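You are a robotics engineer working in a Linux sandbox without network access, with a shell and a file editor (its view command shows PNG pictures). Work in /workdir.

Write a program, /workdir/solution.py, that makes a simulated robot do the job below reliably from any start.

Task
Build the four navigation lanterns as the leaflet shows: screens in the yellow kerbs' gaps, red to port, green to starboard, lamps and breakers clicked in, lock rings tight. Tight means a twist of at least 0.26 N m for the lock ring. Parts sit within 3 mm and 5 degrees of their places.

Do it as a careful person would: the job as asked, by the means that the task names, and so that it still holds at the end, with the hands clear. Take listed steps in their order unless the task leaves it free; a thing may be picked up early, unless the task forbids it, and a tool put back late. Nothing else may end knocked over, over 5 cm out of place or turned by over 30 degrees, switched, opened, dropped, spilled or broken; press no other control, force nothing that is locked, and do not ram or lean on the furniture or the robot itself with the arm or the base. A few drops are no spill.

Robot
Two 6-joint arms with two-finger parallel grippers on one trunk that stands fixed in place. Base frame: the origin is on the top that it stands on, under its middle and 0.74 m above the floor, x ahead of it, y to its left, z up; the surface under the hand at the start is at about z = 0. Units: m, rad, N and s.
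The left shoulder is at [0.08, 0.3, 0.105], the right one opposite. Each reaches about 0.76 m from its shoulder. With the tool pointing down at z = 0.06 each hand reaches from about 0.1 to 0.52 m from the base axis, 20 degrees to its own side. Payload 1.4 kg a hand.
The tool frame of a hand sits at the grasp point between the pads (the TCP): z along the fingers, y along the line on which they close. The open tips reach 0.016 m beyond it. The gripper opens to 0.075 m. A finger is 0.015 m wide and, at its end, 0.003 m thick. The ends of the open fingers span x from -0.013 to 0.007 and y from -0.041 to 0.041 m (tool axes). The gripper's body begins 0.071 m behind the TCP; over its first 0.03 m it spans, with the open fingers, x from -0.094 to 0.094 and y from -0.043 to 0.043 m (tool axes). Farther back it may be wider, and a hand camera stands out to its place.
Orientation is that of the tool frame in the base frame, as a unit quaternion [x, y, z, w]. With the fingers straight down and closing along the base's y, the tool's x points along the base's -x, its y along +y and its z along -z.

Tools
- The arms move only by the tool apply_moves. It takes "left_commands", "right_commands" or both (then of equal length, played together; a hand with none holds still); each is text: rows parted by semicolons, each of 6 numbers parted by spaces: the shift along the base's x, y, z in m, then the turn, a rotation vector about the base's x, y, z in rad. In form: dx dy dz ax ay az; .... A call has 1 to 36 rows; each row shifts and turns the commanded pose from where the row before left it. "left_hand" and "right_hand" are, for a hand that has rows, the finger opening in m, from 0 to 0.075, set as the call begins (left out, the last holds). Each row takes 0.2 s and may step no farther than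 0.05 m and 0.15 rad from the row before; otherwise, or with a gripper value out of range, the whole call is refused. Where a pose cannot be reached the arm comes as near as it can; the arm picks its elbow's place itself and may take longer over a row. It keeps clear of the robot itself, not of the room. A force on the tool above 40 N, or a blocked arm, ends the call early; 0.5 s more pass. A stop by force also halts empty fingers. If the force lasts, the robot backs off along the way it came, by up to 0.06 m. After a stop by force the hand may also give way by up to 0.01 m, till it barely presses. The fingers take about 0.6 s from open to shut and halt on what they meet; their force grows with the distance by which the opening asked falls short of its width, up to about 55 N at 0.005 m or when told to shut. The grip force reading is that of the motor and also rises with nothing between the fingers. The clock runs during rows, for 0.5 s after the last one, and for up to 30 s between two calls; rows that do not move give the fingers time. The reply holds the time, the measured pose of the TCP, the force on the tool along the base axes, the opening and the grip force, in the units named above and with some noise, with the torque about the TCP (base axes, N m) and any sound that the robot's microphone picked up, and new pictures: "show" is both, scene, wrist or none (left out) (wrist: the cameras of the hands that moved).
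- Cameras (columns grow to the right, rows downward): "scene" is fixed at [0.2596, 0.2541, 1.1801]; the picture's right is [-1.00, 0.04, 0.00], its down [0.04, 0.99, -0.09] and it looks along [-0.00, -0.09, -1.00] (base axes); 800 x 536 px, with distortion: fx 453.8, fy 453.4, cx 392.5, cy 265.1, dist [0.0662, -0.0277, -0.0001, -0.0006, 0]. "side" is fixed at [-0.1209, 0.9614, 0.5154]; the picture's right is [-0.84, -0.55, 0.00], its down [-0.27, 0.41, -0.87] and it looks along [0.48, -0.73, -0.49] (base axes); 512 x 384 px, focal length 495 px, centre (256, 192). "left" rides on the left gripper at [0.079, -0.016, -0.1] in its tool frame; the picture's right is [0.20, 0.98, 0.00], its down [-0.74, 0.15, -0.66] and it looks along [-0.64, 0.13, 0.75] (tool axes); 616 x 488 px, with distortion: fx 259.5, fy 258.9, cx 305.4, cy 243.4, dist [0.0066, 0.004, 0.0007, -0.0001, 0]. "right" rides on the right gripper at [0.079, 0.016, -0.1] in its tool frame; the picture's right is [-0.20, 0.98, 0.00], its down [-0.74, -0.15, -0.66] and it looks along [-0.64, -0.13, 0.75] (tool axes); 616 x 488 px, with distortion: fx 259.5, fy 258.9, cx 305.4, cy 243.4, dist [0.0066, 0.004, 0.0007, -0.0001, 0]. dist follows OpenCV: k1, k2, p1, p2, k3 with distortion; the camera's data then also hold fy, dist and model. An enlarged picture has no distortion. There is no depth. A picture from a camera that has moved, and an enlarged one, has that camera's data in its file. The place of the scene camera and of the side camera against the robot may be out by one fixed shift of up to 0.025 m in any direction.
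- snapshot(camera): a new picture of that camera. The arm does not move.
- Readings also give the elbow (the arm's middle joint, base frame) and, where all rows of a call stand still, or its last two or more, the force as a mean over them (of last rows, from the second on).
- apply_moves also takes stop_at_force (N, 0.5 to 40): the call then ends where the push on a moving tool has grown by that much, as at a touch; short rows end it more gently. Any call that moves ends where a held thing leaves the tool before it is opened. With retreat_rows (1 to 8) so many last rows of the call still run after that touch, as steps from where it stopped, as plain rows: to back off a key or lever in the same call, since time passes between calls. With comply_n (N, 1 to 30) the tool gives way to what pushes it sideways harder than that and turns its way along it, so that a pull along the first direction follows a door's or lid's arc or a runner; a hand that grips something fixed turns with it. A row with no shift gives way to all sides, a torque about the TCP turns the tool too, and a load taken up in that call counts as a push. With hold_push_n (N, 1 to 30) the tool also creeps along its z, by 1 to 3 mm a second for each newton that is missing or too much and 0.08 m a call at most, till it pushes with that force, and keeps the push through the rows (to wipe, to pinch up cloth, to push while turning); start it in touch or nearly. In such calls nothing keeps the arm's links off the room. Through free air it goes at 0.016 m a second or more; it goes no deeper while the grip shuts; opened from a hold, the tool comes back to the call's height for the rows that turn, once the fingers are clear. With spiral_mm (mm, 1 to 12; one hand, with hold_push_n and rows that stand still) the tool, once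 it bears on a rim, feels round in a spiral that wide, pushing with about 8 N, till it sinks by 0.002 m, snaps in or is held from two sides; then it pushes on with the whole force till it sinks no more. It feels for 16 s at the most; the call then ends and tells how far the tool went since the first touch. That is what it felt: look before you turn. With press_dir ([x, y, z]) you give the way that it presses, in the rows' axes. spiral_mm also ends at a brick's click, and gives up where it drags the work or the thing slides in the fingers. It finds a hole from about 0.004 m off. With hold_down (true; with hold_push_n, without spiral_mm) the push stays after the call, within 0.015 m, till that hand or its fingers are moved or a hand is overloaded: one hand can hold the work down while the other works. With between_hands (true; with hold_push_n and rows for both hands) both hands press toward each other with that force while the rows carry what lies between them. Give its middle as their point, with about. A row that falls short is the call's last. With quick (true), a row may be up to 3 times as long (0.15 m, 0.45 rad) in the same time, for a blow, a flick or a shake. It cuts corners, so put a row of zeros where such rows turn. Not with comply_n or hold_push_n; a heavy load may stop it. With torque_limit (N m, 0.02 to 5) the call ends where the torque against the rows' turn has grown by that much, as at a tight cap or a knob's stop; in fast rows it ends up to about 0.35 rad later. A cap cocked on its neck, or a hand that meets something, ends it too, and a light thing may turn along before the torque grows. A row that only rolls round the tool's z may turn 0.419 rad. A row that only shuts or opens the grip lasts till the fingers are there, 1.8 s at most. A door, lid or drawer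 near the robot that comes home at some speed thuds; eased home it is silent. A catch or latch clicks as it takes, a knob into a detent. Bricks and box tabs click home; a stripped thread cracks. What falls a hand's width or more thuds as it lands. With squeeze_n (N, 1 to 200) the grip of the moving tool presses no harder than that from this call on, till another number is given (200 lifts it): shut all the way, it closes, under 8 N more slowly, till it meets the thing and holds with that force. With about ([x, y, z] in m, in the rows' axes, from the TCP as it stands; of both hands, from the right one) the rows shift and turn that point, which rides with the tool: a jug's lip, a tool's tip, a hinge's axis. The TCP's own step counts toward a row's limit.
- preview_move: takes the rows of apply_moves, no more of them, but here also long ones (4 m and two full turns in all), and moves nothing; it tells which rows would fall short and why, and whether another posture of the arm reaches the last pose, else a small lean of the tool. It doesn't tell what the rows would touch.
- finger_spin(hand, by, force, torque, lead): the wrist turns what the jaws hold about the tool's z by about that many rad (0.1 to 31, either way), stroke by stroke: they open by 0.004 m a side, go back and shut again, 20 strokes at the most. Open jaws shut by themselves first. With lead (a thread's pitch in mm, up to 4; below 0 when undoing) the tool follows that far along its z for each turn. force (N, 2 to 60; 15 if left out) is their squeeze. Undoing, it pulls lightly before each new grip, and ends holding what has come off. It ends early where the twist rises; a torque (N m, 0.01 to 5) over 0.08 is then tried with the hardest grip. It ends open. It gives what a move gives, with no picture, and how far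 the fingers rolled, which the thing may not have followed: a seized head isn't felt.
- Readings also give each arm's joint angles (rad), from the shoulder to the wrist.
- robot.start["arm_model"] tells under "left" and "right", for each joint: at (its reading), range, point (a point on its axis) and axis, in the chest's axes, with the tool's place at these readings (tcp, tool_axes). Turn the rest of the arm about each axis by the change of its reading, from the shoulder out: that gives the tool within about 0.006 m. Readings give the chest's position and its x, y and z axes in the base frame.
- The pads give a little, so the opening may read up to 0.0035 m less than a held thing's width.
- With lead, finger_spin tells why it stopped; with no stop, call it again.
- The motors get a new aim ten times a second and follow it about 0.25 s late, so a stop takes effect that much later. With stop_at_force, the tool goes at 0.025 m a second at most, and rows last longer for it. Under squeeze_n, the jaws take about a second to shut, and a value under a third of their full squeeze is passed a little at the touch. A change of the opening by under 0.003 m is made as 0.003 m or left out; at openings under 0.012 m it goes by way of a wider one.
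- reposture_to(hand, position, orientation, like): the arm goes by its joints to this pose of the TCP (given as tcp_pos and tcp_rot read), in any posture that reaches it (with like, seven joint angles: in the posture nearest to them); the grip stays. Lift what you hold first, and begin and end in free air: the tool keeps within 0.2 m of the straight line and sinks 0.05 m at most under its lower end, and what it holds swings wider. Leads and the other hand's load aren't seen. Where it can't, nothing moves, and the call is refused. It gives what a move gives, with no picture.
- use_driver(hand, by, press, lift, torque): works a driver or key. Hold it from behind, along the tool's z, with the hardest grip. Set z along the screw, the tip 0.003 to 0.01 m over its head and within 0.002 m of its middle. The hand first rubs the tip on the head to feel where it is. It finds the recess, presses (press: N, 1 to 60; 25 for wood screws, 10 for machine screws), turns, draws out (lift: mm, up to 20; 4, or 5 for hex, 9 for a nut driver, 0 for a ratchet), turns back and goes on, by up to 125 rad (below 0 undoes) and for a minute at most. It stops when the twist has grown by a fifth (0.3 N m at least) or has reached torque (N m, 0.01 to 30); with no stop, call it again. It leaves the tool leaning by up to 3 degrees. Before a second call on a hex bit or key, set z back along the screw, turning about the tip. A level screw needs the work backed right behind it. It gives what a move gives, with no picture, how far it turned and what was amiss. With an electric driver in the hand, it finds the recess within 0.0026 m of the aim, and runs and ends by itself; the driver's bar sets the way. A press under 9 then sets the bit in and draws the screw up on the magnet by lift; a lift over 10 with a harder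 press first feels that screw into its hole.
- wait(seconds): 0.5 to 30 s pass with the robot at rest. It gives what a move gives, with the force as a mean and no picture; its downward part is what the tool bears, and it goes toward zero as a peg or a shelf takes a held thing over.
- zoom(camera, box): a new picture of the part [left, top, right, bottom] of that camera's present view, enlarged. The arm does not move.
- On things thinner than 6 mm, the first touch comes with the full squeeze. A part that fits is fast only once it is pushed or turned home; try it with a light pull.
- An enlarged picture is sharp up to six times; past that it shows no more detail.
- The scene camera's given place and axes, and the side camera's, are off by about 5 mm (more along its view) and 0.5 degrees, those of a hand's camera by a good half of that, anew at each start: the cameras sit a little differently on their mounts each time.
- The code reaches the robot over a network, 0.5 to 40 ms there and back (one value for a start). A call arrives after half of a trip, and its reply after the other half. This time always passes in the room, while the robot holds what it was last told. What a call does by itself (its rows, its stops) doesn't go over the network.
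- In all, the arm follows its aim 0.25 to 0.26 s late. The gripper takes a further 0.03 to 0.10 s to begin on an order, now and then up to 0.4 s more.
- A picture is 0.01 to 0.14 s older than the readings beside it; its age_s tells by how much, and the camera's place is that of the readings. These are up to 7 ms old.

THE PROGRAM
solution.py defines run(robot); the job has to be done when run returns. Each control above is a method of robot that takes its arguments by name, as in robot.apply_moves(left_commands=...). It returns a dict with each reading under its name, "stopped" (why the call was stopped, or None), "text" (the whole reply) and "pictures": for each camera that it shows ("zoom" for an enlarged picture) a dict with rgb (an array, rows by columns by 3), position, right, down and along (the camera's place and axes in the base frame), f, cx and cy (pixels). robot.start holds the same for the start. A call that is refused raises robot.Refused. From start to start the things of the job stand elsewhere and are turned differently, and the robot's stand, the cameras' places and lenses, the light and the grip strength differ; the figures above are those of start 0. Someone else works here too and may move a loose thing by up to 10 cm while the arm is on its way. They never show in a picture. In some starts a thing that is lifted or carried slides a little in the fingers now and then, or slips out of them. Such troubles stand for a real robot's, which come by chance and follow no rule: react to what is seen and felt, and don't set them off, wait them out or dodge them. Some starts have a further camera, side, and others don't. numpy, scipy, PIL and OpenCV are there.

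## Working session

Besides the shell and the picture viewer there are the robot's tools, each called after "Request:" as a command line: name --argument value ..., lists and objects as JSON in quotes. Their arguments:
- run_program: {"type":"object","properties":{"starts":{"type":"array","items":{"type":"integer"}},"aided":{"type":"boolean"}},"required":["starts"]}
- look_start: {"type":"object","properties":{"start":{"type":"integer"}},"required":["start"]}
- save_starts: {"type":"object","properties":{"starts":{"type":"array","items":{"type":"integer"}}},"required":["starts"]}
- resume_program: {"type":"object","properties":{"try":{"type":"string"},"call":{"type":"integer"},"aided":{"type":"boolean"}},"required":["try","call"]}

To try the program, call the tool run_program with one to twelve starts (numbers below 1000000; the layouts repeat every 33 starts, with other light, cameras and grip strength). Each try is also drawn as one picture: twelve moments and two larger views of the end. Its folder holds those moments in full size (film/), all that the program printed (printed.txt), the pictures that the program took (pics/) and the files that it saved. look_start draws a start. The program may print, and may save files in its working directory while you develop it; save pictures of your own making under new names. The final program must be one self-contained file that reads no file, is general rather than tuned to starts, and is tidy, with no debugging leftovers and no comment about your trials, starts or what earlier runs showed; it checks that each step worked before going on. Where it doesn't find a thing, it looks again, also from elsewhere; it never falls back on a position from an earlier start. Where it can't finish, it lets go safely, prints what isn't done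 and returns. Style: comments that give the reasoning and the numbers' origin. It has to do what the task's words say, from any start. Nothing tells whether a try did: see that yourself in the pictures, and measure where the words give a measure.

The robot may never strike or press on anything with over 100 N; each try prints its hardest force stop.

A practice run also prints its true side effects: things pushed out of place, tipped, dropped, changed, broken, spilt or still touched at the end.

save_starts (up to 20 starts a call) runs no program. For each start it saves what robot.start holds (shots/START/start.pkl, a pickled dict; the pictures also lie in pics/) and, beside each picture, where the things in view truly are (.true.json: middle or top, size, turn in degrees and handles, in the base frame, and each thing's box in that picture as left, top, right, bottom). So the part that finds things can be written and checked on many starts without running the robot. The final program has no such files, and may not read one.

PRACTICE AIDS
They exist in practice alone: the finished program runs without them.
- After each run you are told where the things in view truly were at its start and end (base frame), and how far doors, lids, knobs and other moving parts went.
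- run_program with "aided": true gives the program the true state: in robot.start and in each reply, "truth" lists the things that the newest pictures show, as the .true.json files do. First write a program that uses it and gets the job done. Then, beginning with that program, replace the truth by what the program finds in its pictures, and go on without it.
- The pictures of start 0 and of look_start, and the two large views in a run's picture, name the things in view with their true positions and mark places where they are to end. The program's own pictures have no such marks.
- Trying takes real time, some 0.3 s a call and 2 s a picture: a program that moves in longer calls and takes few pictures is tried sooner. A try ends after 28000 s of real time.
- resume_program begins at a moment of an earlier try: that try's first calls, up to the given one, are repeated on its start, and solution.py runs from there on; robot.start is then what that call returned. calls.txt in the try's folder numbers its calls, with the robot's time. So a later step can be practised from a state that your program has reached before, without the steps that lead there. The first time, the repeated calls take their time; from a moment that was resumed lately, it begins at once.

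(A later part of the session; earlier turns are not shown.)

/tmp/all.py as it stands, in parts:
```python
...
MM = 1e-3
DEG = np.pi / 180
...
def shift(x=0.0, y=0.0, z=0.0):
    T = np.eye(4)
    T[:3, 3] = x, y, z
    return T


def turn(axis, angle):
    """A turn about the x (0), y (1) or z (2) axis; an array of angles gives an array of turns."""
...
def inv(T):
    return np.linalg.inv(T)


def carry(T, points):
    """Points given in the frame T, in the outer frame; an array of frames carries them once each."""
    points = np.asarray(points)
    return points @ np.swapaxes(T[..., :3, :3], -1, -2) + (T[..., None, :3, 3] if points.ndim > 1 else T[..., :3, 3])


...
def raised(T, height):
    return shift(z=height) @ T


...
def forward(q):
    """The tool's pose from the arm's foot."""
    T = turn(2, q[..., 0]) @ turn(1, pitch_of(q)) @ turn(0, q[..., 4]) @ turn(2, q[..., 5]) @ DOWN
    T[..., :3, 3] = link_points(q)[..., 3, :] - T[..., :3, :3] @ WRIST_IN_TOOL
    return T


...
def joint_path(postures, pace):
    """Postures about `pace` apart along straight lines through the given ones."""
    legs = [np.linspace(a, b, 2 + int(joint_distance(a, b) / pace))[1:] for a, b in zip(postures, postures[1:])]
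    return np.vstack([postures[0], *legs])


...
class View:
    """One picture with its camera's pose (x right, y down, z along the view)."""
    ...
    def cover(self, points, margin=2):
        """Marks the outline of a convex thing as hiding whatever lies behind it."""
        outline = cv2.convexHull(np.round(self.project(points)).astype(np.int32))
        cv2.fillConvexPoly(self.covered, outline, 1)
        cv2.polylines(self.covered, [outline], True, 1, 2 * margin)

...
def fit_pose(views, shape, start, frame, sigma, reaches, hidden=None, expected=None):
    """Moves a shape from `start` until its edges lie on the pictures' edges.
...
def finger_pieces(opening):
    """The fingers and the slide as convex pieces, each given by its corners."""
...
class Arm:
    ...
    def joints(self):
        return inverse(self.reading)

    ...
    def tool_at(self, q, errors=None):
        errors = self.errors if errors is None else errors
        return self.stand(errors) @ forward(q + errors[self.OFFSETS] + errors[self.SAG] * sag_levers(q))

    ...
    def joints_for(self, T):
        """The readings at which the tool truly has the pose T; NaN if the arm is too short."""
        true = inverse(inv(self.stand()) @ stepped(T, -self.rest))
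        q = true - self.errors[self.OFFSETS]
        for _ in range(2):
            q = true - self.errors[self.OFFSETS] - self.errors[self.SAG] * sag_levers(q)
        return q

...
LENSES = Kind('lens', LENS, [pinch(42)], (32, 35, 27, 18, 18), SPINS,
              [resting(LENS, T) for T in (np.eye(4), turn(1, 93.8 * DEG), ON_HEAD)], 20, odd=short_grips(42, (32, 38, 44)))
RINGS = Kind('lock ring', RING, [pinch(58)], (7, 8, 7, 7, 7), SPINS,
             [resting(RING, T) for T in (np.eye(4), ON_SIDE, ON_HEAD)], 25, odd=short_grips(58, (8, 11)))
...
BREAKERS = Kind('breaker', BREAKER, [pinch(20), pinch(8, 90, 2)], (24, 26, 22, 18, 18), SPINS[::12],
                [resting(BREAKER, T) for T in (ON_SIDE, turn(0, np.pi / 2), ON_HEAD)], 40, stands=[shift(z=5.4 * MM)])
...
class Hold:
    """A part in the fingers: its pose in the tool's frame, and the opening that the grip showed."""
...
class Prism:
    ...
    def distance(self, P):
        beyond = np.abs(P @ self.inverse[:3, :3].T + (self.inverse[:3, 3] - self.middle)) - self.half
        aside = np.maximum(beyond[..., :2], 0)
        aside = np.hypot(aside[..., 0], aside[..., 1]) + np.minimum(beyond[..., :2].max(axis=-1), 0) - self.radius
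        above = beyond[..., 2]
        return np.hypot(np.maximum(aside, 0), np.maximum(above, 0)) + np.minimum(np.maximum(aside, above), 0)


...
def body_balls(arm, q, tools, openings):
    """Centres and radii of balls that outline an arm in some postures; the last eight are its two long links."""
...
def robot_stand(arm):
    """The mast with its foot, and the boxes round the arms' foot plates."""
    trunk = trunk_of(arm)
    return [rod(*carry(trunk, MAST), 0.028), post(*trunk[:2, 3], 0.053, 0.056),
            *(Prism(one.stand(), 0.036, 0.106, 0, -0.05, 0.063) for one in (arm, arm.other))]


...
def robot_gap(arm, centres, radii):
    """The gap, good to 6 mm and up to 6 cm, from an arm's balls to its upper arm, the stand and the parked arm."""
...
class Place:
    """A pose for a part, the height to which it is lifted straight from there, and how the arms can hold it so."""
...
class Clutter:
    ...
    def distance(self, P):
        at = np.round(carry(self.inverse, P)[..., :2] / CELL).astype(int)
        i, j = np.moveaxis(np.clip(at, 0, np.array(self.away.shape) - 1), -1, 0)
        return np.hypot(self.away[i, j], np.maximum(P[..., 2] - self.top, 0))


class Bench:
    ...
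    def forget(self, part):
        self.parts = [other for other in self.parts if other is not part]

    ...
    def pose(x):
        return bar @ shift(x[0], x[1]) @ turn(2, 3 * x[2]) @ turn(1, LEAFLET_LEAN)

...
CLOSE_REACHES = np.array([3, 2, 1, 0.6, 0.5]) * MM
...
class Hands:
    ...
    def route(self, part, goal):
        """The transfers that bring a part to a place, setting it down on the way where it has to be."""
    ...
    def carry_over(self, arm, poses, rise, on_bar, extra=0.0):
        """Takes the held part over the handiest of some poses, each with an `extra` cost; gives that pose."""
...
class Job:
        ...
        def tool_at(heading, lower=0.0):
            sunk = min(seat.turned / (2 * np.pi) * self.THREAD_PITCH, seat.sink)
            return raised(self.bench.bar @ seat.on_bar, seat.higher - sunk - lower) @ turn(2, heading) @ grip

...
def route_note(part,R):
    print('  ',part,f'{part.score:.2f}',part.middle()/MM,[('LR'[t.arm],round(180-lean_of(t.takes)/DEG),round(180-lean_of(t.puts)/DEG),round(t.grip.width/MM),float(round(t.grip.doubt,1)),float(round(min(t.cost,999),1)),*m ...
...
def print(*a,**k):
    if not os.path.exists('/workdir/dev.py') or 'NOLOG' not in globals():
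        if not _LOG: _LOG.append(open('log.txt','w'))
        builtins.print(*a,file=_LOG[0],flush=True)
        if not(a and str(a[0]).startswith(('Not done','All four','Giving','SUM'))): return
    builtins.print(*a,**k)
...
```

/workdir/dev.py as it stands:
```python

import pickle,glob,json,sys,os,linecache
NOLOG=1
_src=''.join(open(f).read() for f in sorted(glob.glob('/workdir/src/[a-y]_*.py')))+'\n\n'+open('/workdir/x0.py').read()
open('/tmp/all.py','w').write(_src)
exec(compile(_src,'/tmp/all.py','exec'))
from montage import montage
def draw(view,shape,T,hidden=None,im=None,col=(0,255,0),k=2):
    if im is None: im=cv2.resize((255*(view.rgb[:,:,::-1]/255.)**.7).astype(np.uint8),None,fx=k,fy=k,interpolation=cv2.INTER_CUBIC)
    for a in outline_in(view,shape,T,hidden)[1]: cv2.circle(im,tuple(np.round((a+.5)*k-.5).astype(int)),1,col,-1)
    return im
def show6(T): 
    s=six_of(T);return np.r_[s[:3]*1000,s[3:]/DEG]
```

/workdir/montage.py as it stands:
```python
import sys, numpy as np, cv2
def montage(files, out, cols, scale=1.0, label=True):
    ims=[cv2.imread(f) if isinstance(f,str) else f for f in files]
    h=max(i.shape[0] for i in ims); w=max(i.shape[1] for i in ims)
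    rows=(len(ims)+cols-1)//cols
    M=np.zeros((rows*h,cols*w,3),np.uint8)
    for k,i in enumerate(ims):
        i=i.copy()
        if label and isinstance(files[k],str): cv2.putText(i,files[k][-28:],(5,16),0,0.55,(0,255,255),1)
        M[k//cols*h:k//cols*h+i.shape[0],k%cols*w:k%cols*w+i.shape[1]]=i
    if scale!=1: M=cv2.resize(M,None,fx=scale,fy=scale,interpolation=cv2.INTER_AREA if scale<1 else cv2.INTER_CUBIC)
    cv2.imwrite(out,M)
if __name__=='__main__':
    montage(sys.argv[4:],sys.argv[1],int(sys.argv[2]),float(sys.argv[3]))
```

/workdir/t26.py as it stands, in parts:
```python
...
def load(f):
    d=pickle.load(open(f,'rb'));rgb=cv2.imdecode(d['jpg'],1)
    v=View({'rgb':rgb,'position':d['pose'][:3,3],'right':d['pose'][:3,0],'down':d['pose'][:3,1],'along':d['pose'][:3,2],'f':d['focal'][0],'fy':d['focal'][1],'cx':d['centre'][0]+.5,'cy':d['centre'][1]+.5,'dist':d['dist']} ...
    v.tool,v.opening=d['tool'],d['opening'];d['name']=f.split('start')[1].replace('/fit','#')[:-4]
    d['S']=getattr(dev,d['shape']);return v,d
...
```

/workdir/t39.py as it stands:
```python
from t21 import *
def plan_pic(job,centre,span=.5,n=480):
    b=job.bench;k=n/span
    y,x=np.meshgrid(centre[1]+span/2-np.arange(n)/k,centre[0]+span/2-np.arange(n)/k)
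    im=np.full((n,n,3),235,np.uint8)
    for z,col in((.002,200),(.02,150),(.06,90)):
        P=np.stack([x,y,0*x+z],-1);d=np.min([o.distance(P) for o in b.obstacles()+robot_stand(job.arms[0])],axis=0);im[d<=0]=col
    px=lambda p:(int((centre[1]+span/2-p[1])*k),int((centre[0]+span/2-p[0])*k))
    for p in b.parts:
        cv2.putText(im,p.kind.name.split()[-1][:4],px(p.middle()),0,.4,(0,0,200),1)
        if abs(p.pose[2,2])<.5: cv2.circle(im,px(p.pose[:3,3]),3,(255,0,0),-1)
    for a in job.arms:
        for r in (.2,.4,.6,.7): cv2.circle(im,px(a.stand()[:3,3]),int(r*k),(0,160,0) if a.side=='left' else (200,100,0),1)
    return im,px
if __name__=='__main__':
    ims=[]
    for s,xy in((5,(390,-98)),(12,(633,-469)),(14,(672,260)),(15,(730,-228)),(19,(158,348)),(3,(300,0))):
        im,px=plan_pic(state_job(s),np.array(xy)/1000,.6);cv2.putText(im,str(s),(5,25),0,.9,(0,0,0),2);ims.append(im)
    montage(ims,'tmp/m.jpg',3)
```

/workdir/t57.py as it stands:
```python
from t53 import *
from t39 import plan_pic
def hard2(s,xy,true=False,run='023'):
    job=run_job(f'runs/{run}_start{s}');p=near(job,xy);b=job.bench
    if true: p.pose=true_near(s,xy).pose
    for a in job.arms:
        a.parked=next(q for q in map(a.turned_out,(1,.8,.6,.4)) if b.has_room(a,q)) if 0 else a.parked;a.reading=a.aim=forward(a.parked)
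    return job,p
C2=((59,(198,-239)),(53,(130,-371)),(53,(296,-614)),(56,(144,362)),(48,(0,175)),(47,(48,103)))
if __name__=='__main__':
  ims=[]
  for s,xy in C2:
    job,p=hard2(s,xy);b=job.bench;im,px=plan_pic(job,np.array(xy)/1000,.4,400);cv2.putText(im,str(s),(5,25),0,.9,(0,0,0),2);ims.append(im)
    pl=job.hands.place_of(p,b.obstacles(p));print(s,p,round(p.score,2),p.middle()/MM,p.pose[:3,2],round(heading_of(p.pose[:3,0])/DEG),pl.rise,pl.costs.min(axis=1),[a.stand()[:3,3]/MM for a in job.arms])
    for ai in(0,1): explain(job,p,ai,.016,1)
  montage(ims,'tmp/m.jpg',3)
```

```bash
cd /workdir; cat > t58.py <<'E'
from t57 import *
job,p=hard2(47,(48,103));b=job.bench;a=job.arms[0];H=job.hands
p.pose=shift(-.0309,.102)@shift(*-p.pose[:2,3])@p.pose
b.parts=[o for o in b.parts if o is p or o.kind in(RINGS,BREAKERS)]
seat=job.steps[2][0];goal=Place(b.bar@seat.on_bar,seat.rise,True);r=H.route(p,goal);t=r[0];route_note(p,r)
a.reading=a.aim=forward(a.joints_for(raised(t.takes,.041)));b.forget(p);a.held=Hold(p,inv(t.takes)@p.pose,.042)
P=[];a.swing=lambda g,**k:P.append(joint_path([a.joints(),*g],.13))
H.carry_over(a,goal.pose@LENSES.symmetries,seat.rise,True)
q=P[0];c,rad=body_balls(a,q,a.tool_at(q),.042);m=robot_stand(a)[0]
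for i in range(len(q)): 
    d=m.distance(c[i]);print(i,q[i]/DEG,'forearm',d[-4:]/MM,'wrist',d[[-14,-13]]/MM,round(robot_gap(a,c[i:i+1],rad)[0]/MM))
E
python t58.py | head -24; ls runs/023_start47/pics | awk -F_ '$1>=255&&$1<262' | head -20; grep -n "^63[5-9]\|^64[0-2]" runs/023_start47/calls.txt
cat > t59.py <<'E'
from dev import *
def load_fit(f):
    d=pickle.load(open(f,'rb'));v=View(dict(rgb=cv2.imdecode(d['jpg'],1),position=d['pose'][:3,3],right=d['pose'][:3,0],down=d['pose'][:3,1],along=d['pose'][:3,2],f=d['focal'][0],fy=d['focal'][1],cx=d['centre'][0]+.5,cy=d['centre'][1]+.5,dist=d['dist']))
    v.tool,v.opening=d['tool'],d['opening']
    for piece in finger_pieces(v.opening): v.cover(carry(v.tool,piece),3)
    return v,globals()[d['shape']],d
if __name__=='__main__':
  ims=[]
  for k in(75,77):
    v,sh,d=load_fit(f'runs/023_start51/fit0{k}.pkl');E=d['expected'];R=[]
    for dx,dz,tilt in itertools.product((-3,0,3),(-2,0,2),(-5,0,5)):
        T=E@shift(dx*MM,0,dz*MM)@turn(1,tilt*DEG);f=fit_pose([v],sh,T,shift(*carry(E,sh.middle)),[1.5*MM,1.5*MM,3*MM,2*DEG,2*DEG,6*DEG],CLOSE_REACHES,None,E);R.append((f.support,show6(inv(E)@f.pose),f.pose))
    R.sort(key=lambda r:-r[0]);print([(round(r[0],2),r[1]) for r in R[:2]]);ims+=[draw(v,sh,E,k=1),draw(v,sh,R[0][2],k=1)]
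  montage(ims,'tmp/m.jpg',4,.65)
E
python t59.py
```

```text
   red lens 0.88 [-30.9 102.0  25.0] [('L', 20, 20, 42, 0.0, 10.4, 505, 252)]
0 [-138.2  -16.4  133.0   67.6   17.9  -84.8] forearm [298.2 242.2 190.1 145.3] wrist [136.4 148.4] 35
1 [-138.2  -16.7  129.2   71.7   17.9  -84.8] forearm [299.4 243.0 190.1 143.9] wrist [134.1 146.3] 45
2 [-138.2  -17.0  125.4   75.8   17.9  -84.8] forearm [300.8 244.4 191.0 143.6] wrist [132.6 145.1] 51
3 [-138.2  -17.4  121.7   79.9   17.9  -84.8] forearm [302.6 246.4 192.8 144.3] wrist [132.0 144.8] 50
4 [-138.2  -17.7  117.9   84.0   17.9  -84.8] forearm [304.6 249.0 195.5 146.2] wrist [132.4 145.5] 51
5 [-138.2  -17.7  117.9   84.0   17.9  -84.8] forearm [304.6 249.0 195.5 146.2] wrist [132.4 145.5] 51
6 [-133.4  -16.9  116.9   84.0   17.9  -85.6] forearm [301.5 243.8 187.3 133.6] wrist [118.5 131.0] 39
7 [-128.6  -16.1  115.9   83.9   17.9  -86.4] forearm [298.3 238.8 180.0 122.5] wrist [105.8 117.6] 31
8 [-123.8  -15.3  115.0   83.9   17.9  -87.2] forearm [294.9 234.3 173.9 113.8] wrist [ 95.0 105.9] 30
9 [-119.0  -14.6  114.0   83.9   17.8  -88.0] forearm [291.6 230.3 169.1 107.9] wrist [86.9 96.7] 30
10 [-114.2  -13.8  113.0   83.8   17.8  -88.8] forearm [288.3 227.0 166.0 105.4] wrist [82.2 90.6] 28
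11 [-109.4  -13.0  112.1   83.8   17.8  -89.6] forearm [285.1 224.5 164.7 106.8] wrist [81.7 88.5] 25
12 [-104.6  -12.2  111.1   83.8   17.8  -90.4] forearm [282.2 222.9 165.4 111.9] wrist [85.5 90.7] 21
13 [-99.8 -11.4 110.1  83.7  17.8 -91.2] forearm [279.6 222.3 168.1 120.4] wrist [93.4 97.1] 22
14 [-95.0 -10.7 109.1  83.7  17.8 -92.0] forearm [277.4 222.7 172.8 132.0] wrist [104.8 107.3] 33
15 [-90.2  -9.9 108.2  83.6  17.8 -92.8] forearm [275.7 224.3 179.4 145.9] wrist [118.9 120.4] 50
16 [-85.3  -9.1 107.2  83.6  17.8 -93.6] forearm [274.5 227.1 187.8 161.7] wrist [135.0 135.8] 60
17 [-80.5  -8.3 106.2  83.6  17.8 -94.4] forearm [274.0 231.1 197.8 179.0] wrist [152.7 153.0] 60
18 [-75.7  -7.5 105.3  83.5  17.8 -95.2] forearm [274.1 236.2 209.3 197.3] wrist [171.5 171.5] 60
19 [-70.9  -6.7 104.3  83.5  17.8 -95.9] forearm [275.0 242.5 221.9 216.4] wrist [191.0 190.9] 60
20 [-66.1  -6.0 103.3  83.4  17.7 -96.7] forearm [276.6 249.7 235.5 236.0] wrist [211.2 210.9] 60
21 [-61.3  -5.2 102.4  83.4  17.7 -97.5] forearm [279.0 258.0 250.0 256.1] wrist [231.7 231.4] 60
22 [-56.5  -4.4 101.4  83.4  17.7 -98.3] forearm [282.2 267.1 265.1 276.4] wrist [252.5 252.2] 60
635:635 1023.7 s apply_moves
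636:636 1025.4 s apply_moves
637:637 1025.4 s zoom
638:638 1025.5 s snapshot
639:639 1027.0 s apply_moves
640:640 1027.0 s preview_move
641:641 1031.6 s apply_moves
642:642 1031.6 s zoom
[(0.99, array([ 1.7,  1.8,  0.5, -0.0,  0.5, -0.0])), (0.99, array([ 1.7,  1.8,  0.5, -0.0,  0.5,  0.0]))]
[(0.99, array([ 1.4,  1.5,  0.4, -0.0,  0.5,  0.0])), (0.99, array([ 1.4,  1.5,  0.3, -0.0,  0.5,  0.1]))]
```

```bash
cd /workdir; python - <<'E'
import cv2,numpy as np,glob
from montage import montage
a=cv2.imread('runs/023_start53/fit332_survey.jpg')[250:800,600:1400]
b=cv2.imread('runs/023_start48/fit025_survey.jpg');b=cv2.resize(b,None,fx=550/b.shape[0],fy=550/b.shape[0],interpolation=cv2.INTER_AREA)
montage([a,b],'tmp/m.jpg',2,.9)
E
sed -n 466,490p runs/023_start53/log.txt | grep -v survey | head -3; grep -n "breaker" runs/023_start53/log.txt | head -12 | cut -c1-150
```

```text
   lag left [-0.5 -0.2 -1.6 -0.3 -0.2  0.7]
   lag left [ 0.4 -2.5  1.4 -0.8  0.0 -0.2]
== masthead lock ring t=3102 cpu=901
652:== port breaker t=3606 cpu=907
653:   purple breaker 0.84 [ 289.3 -549.5   22.3] [('R', 14, 14, 20, 0.0, 9.7, 287, -93)]
670:== masthead breaker t=3666 cpu=908
671:   red breaker 0.86 [ 273.3 -507.2   22.3] [('R', 14, 14, 20, 0.0, 8.9, 287, -183)]
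689:== stern breaker t=3716 cpu=909
690:   orange breaker 0.89 [ 318.9 -633.3   22.3] [('R', 6, 6, 20, 0.0, 8.7, 286, -273)]
707:== starboard breaker t=3770 cpu=910
708:starboard breaker: no arm can bring the part there
724:== starboard breaker t=3927 cpu=958
725:starboard breaker: no arm can bring the part there
741:== starboard breaker t=4075 cpu=1005
742:starboard breaker: no arm can bring the part there
```

View /workdir/tmp/m.jpg

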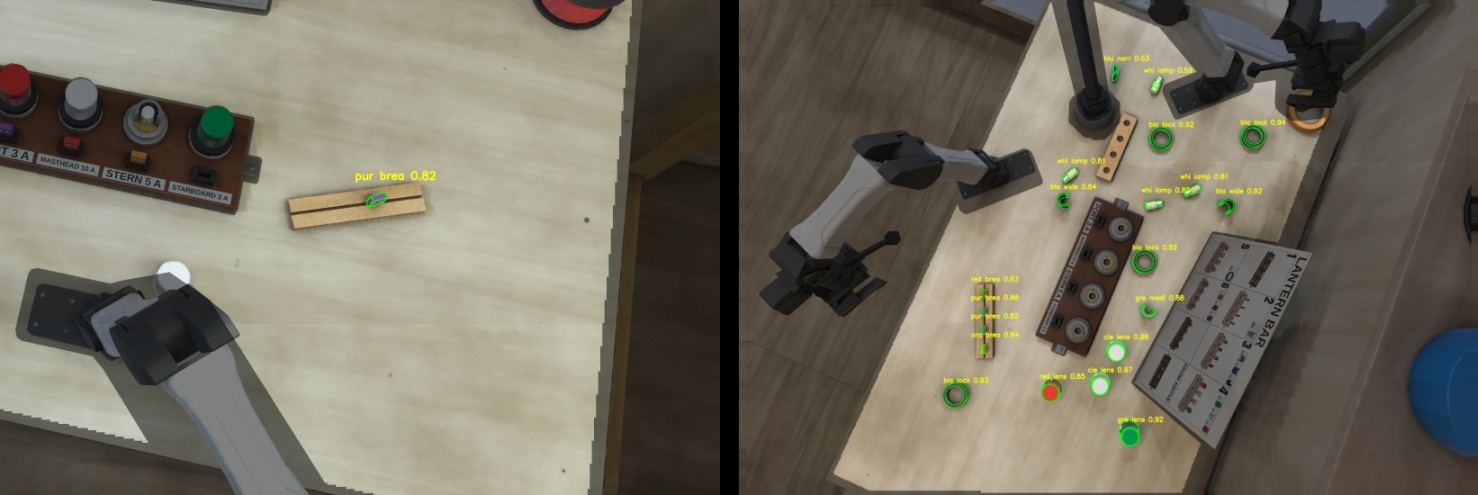

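```bash
cd /workdir && wc src/*.py && cat src/a_base.py src/b_vision.py
```

```text
   193   1095   7574 src/a_base.py
   343   2257  17748 src/b_vision.py
   124   1071   7429 src/c_models.py
   294   1800  15074 src/d_arm.py
   356   2732  20128 src/e_plan.py
   201   1393  10987 src/f_bench.py
   358   2451  20449 src/g_survey.py
   281   2024  16732 src/h_hands.py
   357   2393  19816 src/i_job.py
  2507  17216 135937 total
"""Builds the four navigation lanterns in the leaflet's order: lamps, screens, lenses, lock rings, breakers.

The arms' readings are some millimetres and degrees off, and the fits leave under a millimetre of play. So every
pose comes from fitting a wire model to the edges in a picture: the scene camera finds the bar and the parts,
views of the bar calibrate each arm, and before each fit the hand's camera sees the held part and its seat together.

Poses are 4 x 4 matrices, in metres. The world frame is the base frame as the scene camera sees it, with z = 0 on
the bench.
"""
import itertools

import cv2
import numpy as np
from scipy.optimize import least_squares
from scipy.spatial.transform import Rotation

MM = 1e-3
DEG = np.pi / 180
UP = np.array([0.0, 0.0, 1.0])


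class Trouble(Exception):
    """A step did not work; the caller may look again and repeat it."""


class NoWay(Trouble):
    """A move was not begun."""


class Stopped(Trouble):
    """A move ended early."""


# ------------------------------------------------------------------------------------------------------- poses

def shift(x=0.0, y=0.0, z=0.0):
    T = np.eye(4)
    T[:3, 3] = x, y, z
    return T


def turn(axis, angle):
    """A turn about the x (0), y (1) or z (2) axis; an array of angles gives an array of turns."""
    T = np.zeros(np.shape(angle) + (4, 4))
    i, j = (axis + 1) % 3, (axis + 2) % 3
    T[..., axis, axis] = T[..., 3, 3] = 1
    T[..., i, i] = T[..., j, j] = np.cos(angle)
    T[..., j, i] = np.sin(angle)
    T[..., i, j] = -T[..., j, i]
    return T


def pose_of(six):
    """The pose with a shift six[:3] and a rotation vector six[3:]."""
    T = shift(*six[:3])
    T[:3, :3] = cv2.Rodrigues(np.array(six[3:], float))[0]
    return T


def six_of(T):
    return np.r_[T[:3, 3], Rotation.from_matrix(T[:3, :3]).as_rotvec()]


def inv(T):
    return np.linalg.inv(T)


def carry(T, points):
    """Points given in the frame T, in the outer frame; an array of frames carries them once each."""
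    points = np.asarray(points)
    return points @ np.swapaxes(T[..., :3, :3], -1, -2) + (T[..., None, :3, 3] if points.ndim > 1 else T[..., :3, 3])


def step_between(A, B):
    """Shift and rotation vector, along the outer axes, that take pose A to pose B."""
    return np.r_[B[:3, 3] - A[:3, 3], Rotation.from_matrix(B[:3, :3] @ A[:3, :3].T).as_rotvec()]


def stepped(T, six):
    S = pose_of(np.r_[0, 0, 0, six[3:]]) @ T
    S[..., :3, 3] = T[..., :3, 3] + six[:3]
    return S


def raised(T, height):
    return shift(z=height) @ T


def line_between(A, B, pace):
    """Poses from A (left out) to B, `pace` metres apart; a turn counts by its arc 0.15 m from the axis."""
    step = step_between(A, B)
    count = 1 + int(max(np.linalg.norm(step[:3]), 0.15 * np.linalg.norm(step[3:])) / pace)
    return [stepped(A, step * (k + 1) / count) for k in range(count)]


def unit(v):
    return v / np.maximum(np.linalg.norm(v, axis=-1, keepdims=True), 1e-12)


def wrap(angle):
    return (angle + np.pi) % (2 * np.pi) - np.pi


def heading_of(v):
    return np.arctan2(v[..., 1], v[..., 0])


def lean_of(T):
    """The angle between a pose's z axis and the vertical."""
    return np.arccos(np.clip(T[..., 2, 2], -1, 1))


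# -------------------------------------------------------------------------------------------------- kinematics
# Both arms are the same chain (lengths and limits from robot.start["arm_model"]): yaw, three parallel pitch
# joints, a sideways tilt and a roll. The TCP lies 44 mm beside the roll axis. All functions also take arrays.

FOOT = {'left': np.array([0.06, 0.3, 0.0]), 'right': np.array([0.06, -0.3, 0.0])}
SHOULDER_OUT, SHOULDER_UP = 0.02, 0.105
UPPER_ARM, FOREARM, FOREARM_BEND, WRIST_LINK = 0.264, np.hypot(0.245, 0.06), np.arctan2(0.06, 0.245), 0.074
WRIST_IN_TOOL = np.array([-0.044, 0.0, -0.1662])
JOINT_LOW = np.array([-2.583, -1.536, 0.035, -1.536, -1.536, -2.059]) + 0.033  # the joints stop short of their ranges
JOINT_HIGH = np.array([2.583, 2.059, 3.054, 1.536, 1.536, 2.059]) - 0.033
DOWN = np.diag([-1.0, 1.0, -1.0, 1.0])


def pitch_of(q):
    return q[..., 1:4].sum(axis=-1) - np.pi


def link_points(q):
    """Shoulder, elbow, wrist pitch joint and wrist centre, from the arm's foot."""
    upper, fore, pitch = q[..., 1], q[..., 1] + q[..., 2] - np.pi / 2 - FOREARM_BEND, pitch_of(q)
    out = np.stack([SHOULDER_OUT + 0 * upper, UPPER_ARM * np.sin(upper), FOREARM * np.cos(fore),
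                    -WRIST_LINK * np.sin(pitch)], axis=-1).cumsum(axis=-1)
    up = np.stack([SHOULDER_UP + 0 * upper, UPPER_ARM * np.cos(upper), -FOREARM * np.sin(fore),
                   -WRIST_LINK * np.cos(pitch)], axis=-1).cumsum(axis=-1)
    return np.stack([out * np.cos(q[..., :1]), out * np.sin(q[..., :1]), up], axis=-1)


def forward(q):
    """The tool's pose from the arm's foot."""
    T = turn(2, q[..., 0]) @ turn(1, pitch_of(q)) @ turn(0, q[..., 4]) @ turn(2, q[..., 5]) @ DOWN
    T[..., :3, 3] = link_points(q)[..., 3, :] - T[..., :3, :3] @ WRIST_IN_TOOL
    return T


def arm_plane_joints(out, up, pitch):
    """The three pitch joints, elbow up, for a wrist centre at (out, up); NaN where the arm is too short."""
    out, up = out - SHOULDER_OUT + WRIST_LINK * np.sin(pitch), up - SHOULDER_UP + WRIST_LINK * np.cos(pitch)
    span = np.hypot(out, up)
    most = UPPER_ARM + FOREARM - 1e-6  # noise may put a stretched arm's reading a little beyond that
    span = np.where((span > 0.03) & (span < most + 5 * MM), np.minimum(span, most), np.nan)
    shoulder = np.arctan2(out, up) - np.arccos((UPPER_ARM ** 2 + span ** 2 - FOREARM ** 2) / (2 * UPPER_ARM * span))
    elbow = np.pi + FOREARM_BEND - np.arccos((UPPER_ARM ** 2 + FOREARM ** 2 - span ** 2) / (2 * UPPER_ARM * FOREARM))
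    return shoulder, elbow, pitch + np.pi - shoulder - elbow


def inverse(T):
    """The joint angles for a tool pose from the arm's foot."""
    wrist = carry(T, WRIST_IN_TOOL)
    yaw = heading_of(wrist)
    M = turn(2, -yaw) @ T @ DOWN
    pitch, roll = np.arctan2(M[..., 0, 2], M[..., 2, 2]), np.arctan2(M[..., 1, 0], M[..., 1, 1])
    in_plane = arm_plane_joints(np.hypot(wrist[..., 0], wrist[..., 1]), wrist[..., 2], pitch)
    return np.stack([yaw, *in_plane, -np.arcsin(np.clip(M[..., 1, 2], -1, 1)), roll], axis=-1)


def slack_of(q):
    """How far (rad) a posture is from the nearest joint limit and from a stretched elbow; below 0 if beyond."""
    slack = np.minimum(q - JOINT_LOW, JOINT_HIGH - q).min(axis=-1)
    return np.nan_to_num(np.minimum(slack, (q[..., 2] - FOREARM_BEND - 0.3) / 3), nan=-1.0)


def sag_levers(q):
    """How far (m, level) the weight beyond each joint hangs out from it; the links sag in proportion."""
    in_plane = q * [0, 1, 1, 1, 1, 1]
    shoulder, elbow, knuckle, _ = np.moveaxis(link_points(in_plane)[..., 0], -1, 0)
    out, aside, _ = np.moveaxis(carry(forward(in_plane), [-0.035, 0.0, -0.11]), -1, 0)
    return np.stack([0 * out, knuckle - shoulder, out - elbow, out - knuckle, -aside * np.cos(pitch_of(q)), 0 * out],
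                    axis=-1)


def joint_distance(a, b):
    """A measure (rad) of how far the tool turns and travels between two postures."""
    change = b - a
    return max(np.linalg.norm([change[0], change[1:4].sum(), change[4], change[5]]), 1.5 * np.abs(change[:3]).max())


def joint_path(postures, pace):
    """Postures about `pace` apart along straight lines through the given ones."""
    legs = [np.linspace(a, b, 2 + int(joint_distance(a, b) / pace))[1:] for a, b in zip(postures, postures[1:])]
    return np.vstack([postures[0], *legs])


# -------------------------------------------------------------------------------------------------- wire models

def segment(a, b, spacing):
    a, b = np.array(a, float), np.array(b, float)
    count = max(2, int(np.linalg.norm(b - a) / spacing))
    share = (np.arange(count)[:, None] + 1) / (count + 1)
    return a + (b - a) * share, np.tile(unit(b - a), (count, 1))


def arc(radius, z, spacing, first=0.0, last=2 * np.pi):
    count = max(3, int(radius * (last - first) / spacing))
    a = first + (last - first) * (np.arange(count) + 0.5) / count
    return np.c_[radius * np.cos(a), radius * np.sin(a), np.full(count, z)], np.c_[-np.sin(a), np.cos(a), 0 * a]


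def rectangle(x0, x1, y0, y1, z, spacing):
    corners = [(x0, y0, z), (x1, y0, z), (x1, y1, z), (x0, y1, z)]
    return joined([segment(corners[i], corners[(i + 1) % 4], spacing) for i in range(4)])


def joined(edges):
    return tuple(np.concatenate(column) for column in zip(*edges))


class Tube:
    """A tube round the z axis (sizes in mm), or the piece of one within `half` degrees of the x axis."""

    def __init__(self, inner, outer, bottom, top, half=180.0, rims='bt'):
        self.inner, self.outer, self.bottom, self.top = inner * MM, outer * MM, bottom * MM, top * MM
        self.half, self.rims = half * DEG, rims

    def contains(self, P, margin):
        r = np.hypot(P[..., 0], P[..., 1])
        inside = (r < self.outer + margin) & (P[..., 2] > self.bottom - margin) & (P[..., 2] < self.top + margin)
        if self.inner:
            inside &= r > self.inner - margin
        if self.half < np.pi:
            inside &= np.abs(np.arctan2(P[..., 1], P[..., 0])) < self.half + margin / self.outer
        return inside

    def edges(self, eye, spacing):
        radii = [self.outer, self.inner] if self.inner else [self.outer]
        heights = [z for z, rim in ((self.bottom, 'b'), (self.top, 't')) if rim in self.rims]
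        found = [arc(r, z, spacing, -self.half, self.half) for r in radii for z in heights]
        uprights = []
        if np.hypot(eye[0], eye[1]) > self.outer:
            spread = np.arccos(self.outer / np.hypot(eye[0], eye[1]))
            uprights = [(self.outer, a) for a in wrap(heading_of(eye) + np.array([-spread, spread]))
                        if abs(a) <= self.half]
        if self.half < np.pi:
            uprights += list(itertools.product(radii, (-self.half, self.half)))
            for a, z in itertools.product((-self.half, self.half), heights):
                found.append(segment(*[(r * np.cos(a), r * np.sin(a), z) for r in radii], spacing))
        for r, a in uprights:
            found.append(segment(*[(r * np.cos(a), r * np.sin(a), z) for z in (self.bottom, self.top)], spacing))
        return found

    def hull(self):
        return np.vstack([arc(self.outer, z, self.outer / 3, -self.half, self.half)[0]
                          for z in (self.bottom, self.top)])

    def pieces(self):
        """Convex pieces that make up the solid, each given by its corners."""
        if not self.inner:
            return self.hull()[None]
        cuts = np.linspace(-self.half, self.half, 2 + int(self.half / (12 * DEG)))
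        return np.array([[(r * np.cos(a), r * np.sin(a), z) for a in pair for r in (self.inner, self.outer)
                          for z in (self.bottom, self.top)] for pair in zip(cuts, cuts[1:])])


class Block:
    """A box centred on the z axis, its edges rounded off (sizes in mm)."""

    def __init__(self, depth, width, bottom, top, rounding=0.0):
        self.x, self.y, self.bottom, self.top = depth / 2 * MM, width / 2 * MM, bottom * MM, top * MM
        self.middle = np.array([0, 0, self.bottom + self.top]) / 2
        self.rounding = rounding * MM
        self.core = np.array([self.x, self.y, (self.top - self.bottom) / 2]) - self.rounding

    def contains(self, P, margin):
        beyond = np.abs(P - self.middle) - self.core
        depth = np.linalg.norm(np.maximum(beyond, 0), axis=-1) + np.minimum(beyond.max(axis=-1), 0)
        return depth < self.rounding + margin

    def edges(self, eye, spacing):
        found = []
        for along, signs in itertools.product(np.eye(3), itertools.product((-1, 1), repeat=2)):
            corner = np.insert(signs, along.argmax(), 0)
            at = self.middle + corner * self.core
            grazing = unit(np.cross(along, eye - at))  # an outline runs where the line of sight grazes the rounding
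            outward = next((n for n in (grazing, -grazing) if (n * corner >= 0).all()), unit(corner))
            found.append(segment(*(at + self.rounding * outward + end * along * self.core for end in (-1, 1)), spacing))
        return found

    def hull(self):
        return np.array(list(itertools.product((-self.x, self.x), (-self.y, self.y), (self.bottom, self.top))))

    def pieces(self):
        return self.hull()[None]


def sight_lines(P, eye, reach):
    """Points along the lines of sight from P toward the eye, closest together near P."""
    steps = np.linspace(0.15, 1, 24) ** 2 * reach
    return P[:, None] + unit(eye - P)[:, None] * steps[None, :, None]


class Shape:
    """A rigid thing made of tubes and blocks. Its origin is the middle of its underside, z is its axis."""

    def __init__(self, *solids):
        self.solids = solids
        self.hull = np.vstack([solid.hull() for solid in solids])
        self.height = self.hull[:, 2].max()
        self.middle = (self.hull.min(axis=0) + self.hull.max(axis=0)) / 2
        self.radius = np.hypot(self.hull[:, 0], self.hull[:, 1]).max()

    def contains(self, P, margin):
        return np.any([solid.contains(P, margin) for solid in self.solids], axis=0)

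    def wires(self, eye):
        """Points and tangents of the edges seen from `eye`, and the colour step across them (None: any)."""
        P, T = joined([edge for solid in self.solids for edge in solid.edges(eye, 1.6 * MM)])
        seen = ~self.contains(sight_lines(P, eye, 0.06), -0.15 * MM).any(axis=1)
        return P[seen], T[seen], None


# ----------------------------------------------------------------------------------------------------- pictures

class View:
    """One picture with its camera's pose (x right, y down, z along the view)."""

    def __init__(self, picture, camera='scene'):
        self.camera, self.rgb = camera, np.asarray(picture['rgb'])
        self.size = np.array(self.rgb.shape[1::-1])
        self.pose = shift(*picture['position'])
        axes = np.array([picture['right'], picture['down'], picture['along']]).T
        self.pose[:3, :3] = Rotation.from_matrix(axes).as_matrix()
        self.focal = np.array([picture['f'], picture.get('fy') or picture['f']])
        self.centre = np.array([picture['cx'], picture['cy']]) - 0.5  # cx, cy count from the picture's corner
        self.dist = picture.get('dist')
        self.covered = np.zeros(self.rgb.shape[:2], np.uint8)
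        self._smooth = {}

    def pixels(self):
        return np.stack(np.meshgrid(*map(np.arange, self.size)), axis=-1)

    def project(self, P):
        C = (np.asarray(P) - self.pose[:3, 3]) @ self.pose[:3, :3]
        depth = np.maximum(C[..., 2], 1e-3)
        x, y = np.clip(C[..., 0] / depth, -50, 50), np.clip(C[..., 1] / depth, -50, 50)
        if self.dist is not None:
            k1, k2, p1, p2, k3 = self.dist
            r2 = np.minimum(x * x + y * y, 2.5)  # the polynomial holds only as far out as the picture's corners
            gain = 1 + r2 * (k1 + r2 * (k2 + r2 * k3))
            x, y = (x * gain + 2 * p1 * x * y + p2 * (r2 + 2 * x * x),
                    y * gain + 2 * p2 * x * y + p1 * (r2 + 2 * y * y))
        return np.stack([x, y], axis=-1) * self.focal + self.centre

    def on_level(self, pixels, z=0.0):
        """Where some pixels' lines of sight meet a level; distortion is left out, as only whole scene views have much."""
        rays = np.insert((pixels - self.centre) / self.focal, 2, 1, axis=-1) @ self.pose[:3, :3].T
        return self.pose[:3, 3] + rays * (z - self.pose[2, 3]) / np.minimum(rays[..., 2:], -1e-3)

    def shows(self, pixels, border=3):
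        inside = ((pixels > border) & (pixels < self.size - 1 - border)).all(axis=-1)
        at = np.clip(np.round(pixels), 0, self.size - 1).astype(int)
        return inside & (self.covered[at[..., 1], at[..., 0]] == 0)

    def cover(self, points, margin=2):
        """Marks the outline of a convex thing as hiding whatever lies behind it."""
        outline = cv2.convexHull(np.round(self.project(points)).astype(np.int32))
        cv2.fillConvexPoly(self.covered, outline, 1)
        cv2.polylines(self.covered, [outline], True, 1, 2 * margin)

    def cover_balls(self, centres, radius):
        """Marks the convex thing that some balls span, as far as it lies ahead of the camera."""
        ball = unit(np.array([p for p in itertools.product((-1, 0, 1), repeat=3) if any(p)]))
        points = (np.array(centres)[:, None] + np.reshape(radius, (-1, 1, 1)) * ball).reshape(-1, 3)
        ahead = carry(inv(self.pose), points)[:, 2] > 0.02
        if ahead.any():
            self.cover(points[ahead], 1)

    def enlarged(self, power):
        """The same view with `power` times the pixels each way and without distortion."""
        large = View({'rgb': np.zeros((*self.size[::-1] * power, 3), np.uint8), 'position': self.pose[:3, 3],
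                      **dict(zip(('right', 'down', 'along'), self.pose[:3, :3].T)), 'f': self.focal[0] * power,
                      'cx': (self.centre[0] + 0.5) * power, 'cy': (self.centre[1] + 0.5) * power})
        rays = (self.pixels() - self.centre) / self.focal[0]
        source = self.project(carry(self.pose, np.insert(rays, 2, 1, axis=-1))).astype(np.float32)
        large.rgb = self.sample(cv2.resize(source, tuple(large.size)), 0.3).astype(np.uint8)
        return large

    def paste(self, piece):
        """Pastes in an enlarged picture from the same camera, brought to this one's exposure; gives its place."""
        scale = self.focal / piece.focal
        M = np.c_[np.diag(scale), self.centre - scale * piece.centre]
        inside = cv2.warpAffine(np.ones(piece.rgb.shape[:2], np.uint8), M, tuple(self.size), flags=cv2.INTER_NEAREST) > 0
        colours = cv2.warpAffine(piece.rgb, M, tuple(self.size), borderMode=cv2.BORDER_REPLICATE)[inside]
        gain = np.median((self.rgb[inside] + 1.0) / (colours + 1.0), axis=0)
        self.rgb[inside] = np.minimum(colours * gain, 255)
        return inside

    def smooth(self, blur):
        if blur not in self._smooth:
            self._smooth[blur] = cv2.GaussianBlur(self.rgb.astype(np.float32), (0, 0), blur)
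        return self._smooth[blur]

    def sample(self, pixels, blur=1.0):
        """Colours at a two-dimensional array of pixel places."""
        pixels = pixels.astype(np.float32)
        return cv2.remap(self.smooth(blur), pixels[..., 0], pixels[..., 1], cv2.INTER_LINEAR,
                         borderMode=cv2.BORDER_REPLICATE)

    def scale_at(self, point):
        """Pixels to the metre at a point."""
        return self.focal[0] / max((point - self.pose[:3, 3]) @ self.pose[:3, 2], 0.02)


def outline_in(view, shape, T, hidden=None):
    """A shape's visible edge points: in its own frame, as pixels, their normals in the picture, colour steps."""
    P, tangents, steps = shape.wires(carry(inv(T), view.pose[:3, 3]))
    W = carry(T, P)
    pixels = view.project(W)
    along = unit(view.project(carry(T, P + 1e-4 * tangents)) - pixels)
    keep = view.shows(pixels)
    if hidden is not None and keep.any():
        keep[keep] = ~hidden(sight_lines(W[keep], view.pose[:3, 3], 0.09)).any(axis=1)
    return P[keep], pixels[keep], np.c_[along[:, 1], -along[:, 0]][keep], None if steps is None else steps[keep]


def edge_strength(change, steps):
    """How strongly a colour change looks like the edge; rows of `change` belong to rows of `steps`."""
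    if steps is None:
        return np.linalg.norm(change, axis=-1)
    return (change * steps[:, None]).sum(axis=-1)


def nearest_edges(view, pixels, normals, steps, reach):
    """For each point, how far along its normal the best edge lies (pixels) and how strong that is."""
    offsets = np.arange(-np.ceil(reach) - 1, np.ceil(reach) + 1.1, 0.5)
    colours = view.sample(pixels[:, None] + normals[:, None] * offsets[None, :, None], 1.0)
    strength = edge_strength(colours[:, 2:] - colours[:, :-2], steps)
    before, here, after = strength[:, :-2], strength[:, 1:-1], strength[:, 2:]
    offsets = offsets[2:-2]
    # A weak edge where the model expects one counts for as much as a strong one at the end of the search.
    merit = np.where((here >= before) & (here >= after), np.maximum(here, 0), 0) ** 0.5 / (1 + (offsets / reach) ** 2)
    best = merit.argmax(axis=1)
    row = np.arange(len(pixels))
    a, b, c = before[row, best], here[row, best], after[row, best]
    found = merit[row, best] > 0
    return offsets[best] + found * 0.25 * (a - c) / np.minimum(a - 2 * b + c, -1e-6), np.where(found, b, 0)


class Fit:
    """A fitted pose, the share of the model's edges found in the pictures, and how well each axis is known."""

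    def __init__(self, pose, support, count=0, information=None):
        self.pose, self.support, self.count, self.information = pose, support, count, information


def fit_pose(views, shape, start, frame, sigma, reaches, hidden=None, expected=None):
    """Moves a shape from `start` until its edges lie on the pictures' edges.

    The pose is expected within `sigma` (three shifts, three turns, along and about the axes of `frame`) of
    `expected`. `reaches` are the search distances of the successive passes in metres at the shape.
    """
    expected = start if expected is None else expected
    local = inv(frame) @ expected
    x = six_of(inv(frame) @ start @ inv(local))
    stiffness = np.diag(np.asarray(sigma, float) ** -2)
    support, count, information = 0.0, 0, np.zeros((6, 6))
    for reach in reaches:
        T = frame @ pose_of(x) @ local
        rows, gaps, weights, widths, limits = [], [], [], [], []
        for view in views:
            P, pixels, normals, steps = outline_in(view, shape, T, hidden)
            if len(P) < 5:
                continue
            W = carry(T, P)
            scale = view.scale_at(np.median(W, axis=0))
            span = float(np.clip(reach * scale, 2.0, 40.0))
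            gap, strength = nearest_edges(view, pixels, normals, steps, span)
            moves = [frame @ pose_of(x + 1e-5 * axis) @ local for axis in np.eye(6)]
            rows.append(np.array([((view.project(carry(M, P)) - pixels) * normals).sum(axis=1) / 1e-5
                                  for M in moves]).T)
            gaps.append(gap)
            weights.append(np.clip((strength - 1.5) / 5, 0, 1))  # grain alone gives steps of about 1.5 grey levels
            widths.append(np.full(len(P), max(span / 4, 0.5)))
            limits.append(np.full(len(P), max(0.3 * MM * scale, 1.2)))
        if not rows:
            return Fit(T, 0.0, 0, information)
        J, gap, weight, width = (np.concatenate(column) for column in (rows, gaps, weights, widths))
        dx = np.zeros(6)
        for _ in range(6):
            # Neighbouring points err alike, so each counts as if it were good to 1.5 pixels only.
            w = weight / (1 + ((gap - J @ dx) / width) ** 2) / 1.5 ** 2
            information = J.T * w @ J
            dx = np.linalg.solve(information + stiffness, J.T * w @ gap - stiffness @ x)
        x = x + dx
        count = len(gap)
        support = float(np.mean(np.minimum(2 * weight, 1) * (np.abs(gap - J @ dx) < np.concatenate(limits))))
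    return Fit(frame @ pose_of(x) @ local, support, count, information)


def shift_scores(view, shape, T, span, hidden=None):
    """Slides a shape's outline over the picture by up to `span` pixels; gives the shifts and how well each fits."""
    P, pixels, normals, steps = outline_in(view, shape, T, hidden)
    if len(P) < 10:
        return np.zeros((1, 2)), np.zeros(1)
    stride = float(np.clip(np.round(span / 10), 1, 3))
    pick = np.linspace(0, len(P) - 1, min(len(P), 160 if span < 50 else 400)).astype(int)
    pixels, normals, steps = pixels[pick], normals[pick], None if steps is None else steps[pick]
    line = np.arange(-int(span / stride), int(span / stride) + 1) * stride
    slides = np.array([s for s in itertools.product(line, line) if np.hypot(*s) <= span + 1])
    at = pixels[:, None] + slides[None]
    across = normals[:, None] * stride
    strength = edge_strength(view.sample(at + across, stride) - view.sample(at - across, stride), steps)
    return slides, (strength / (np.abs(strength) + 15)).mean(axis=0)  # saturates: many edges beat a few bright ones


def best_shift(view, shape, T, reach, hidden=None):
    """The best score and pixel shift of a shape's outline within `reach` (m)."""
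    slides, scores = shift_scores(view, shape, T, min(reach * view.scale_at(T[:3, 3]), 100), hidden)
    return float(scores.max()), slides[scores.argmax()]


def likely_shifts(view, shape, T, span, count):
    """The best few pixel shifts of a shape's outline that lie well apart."""
    slides, scores = shift_scores(view, shape, T, span)
    for _ in range(count):
        best = slides[scores.argmax()]
        scores[np.linalg.norm(slides - best, axis=1) < span / 5] = -np.inf
        yield best


def slid(view, T, pixels, point, level=True):
    """The pose T shifted so that `point` moves by `pixels` in the picture: level, or else square to the view."""
    axes = np.eye(3)[:2] if level else view.pose[:3, :2].T
    J = np.array([view.project(point + 1e-3 * axis) - view.project(point) for axis in axes]).T / 1e-3
    return shift(*(np.linalg.solve(J, pixels) @ axes)) @ T
```

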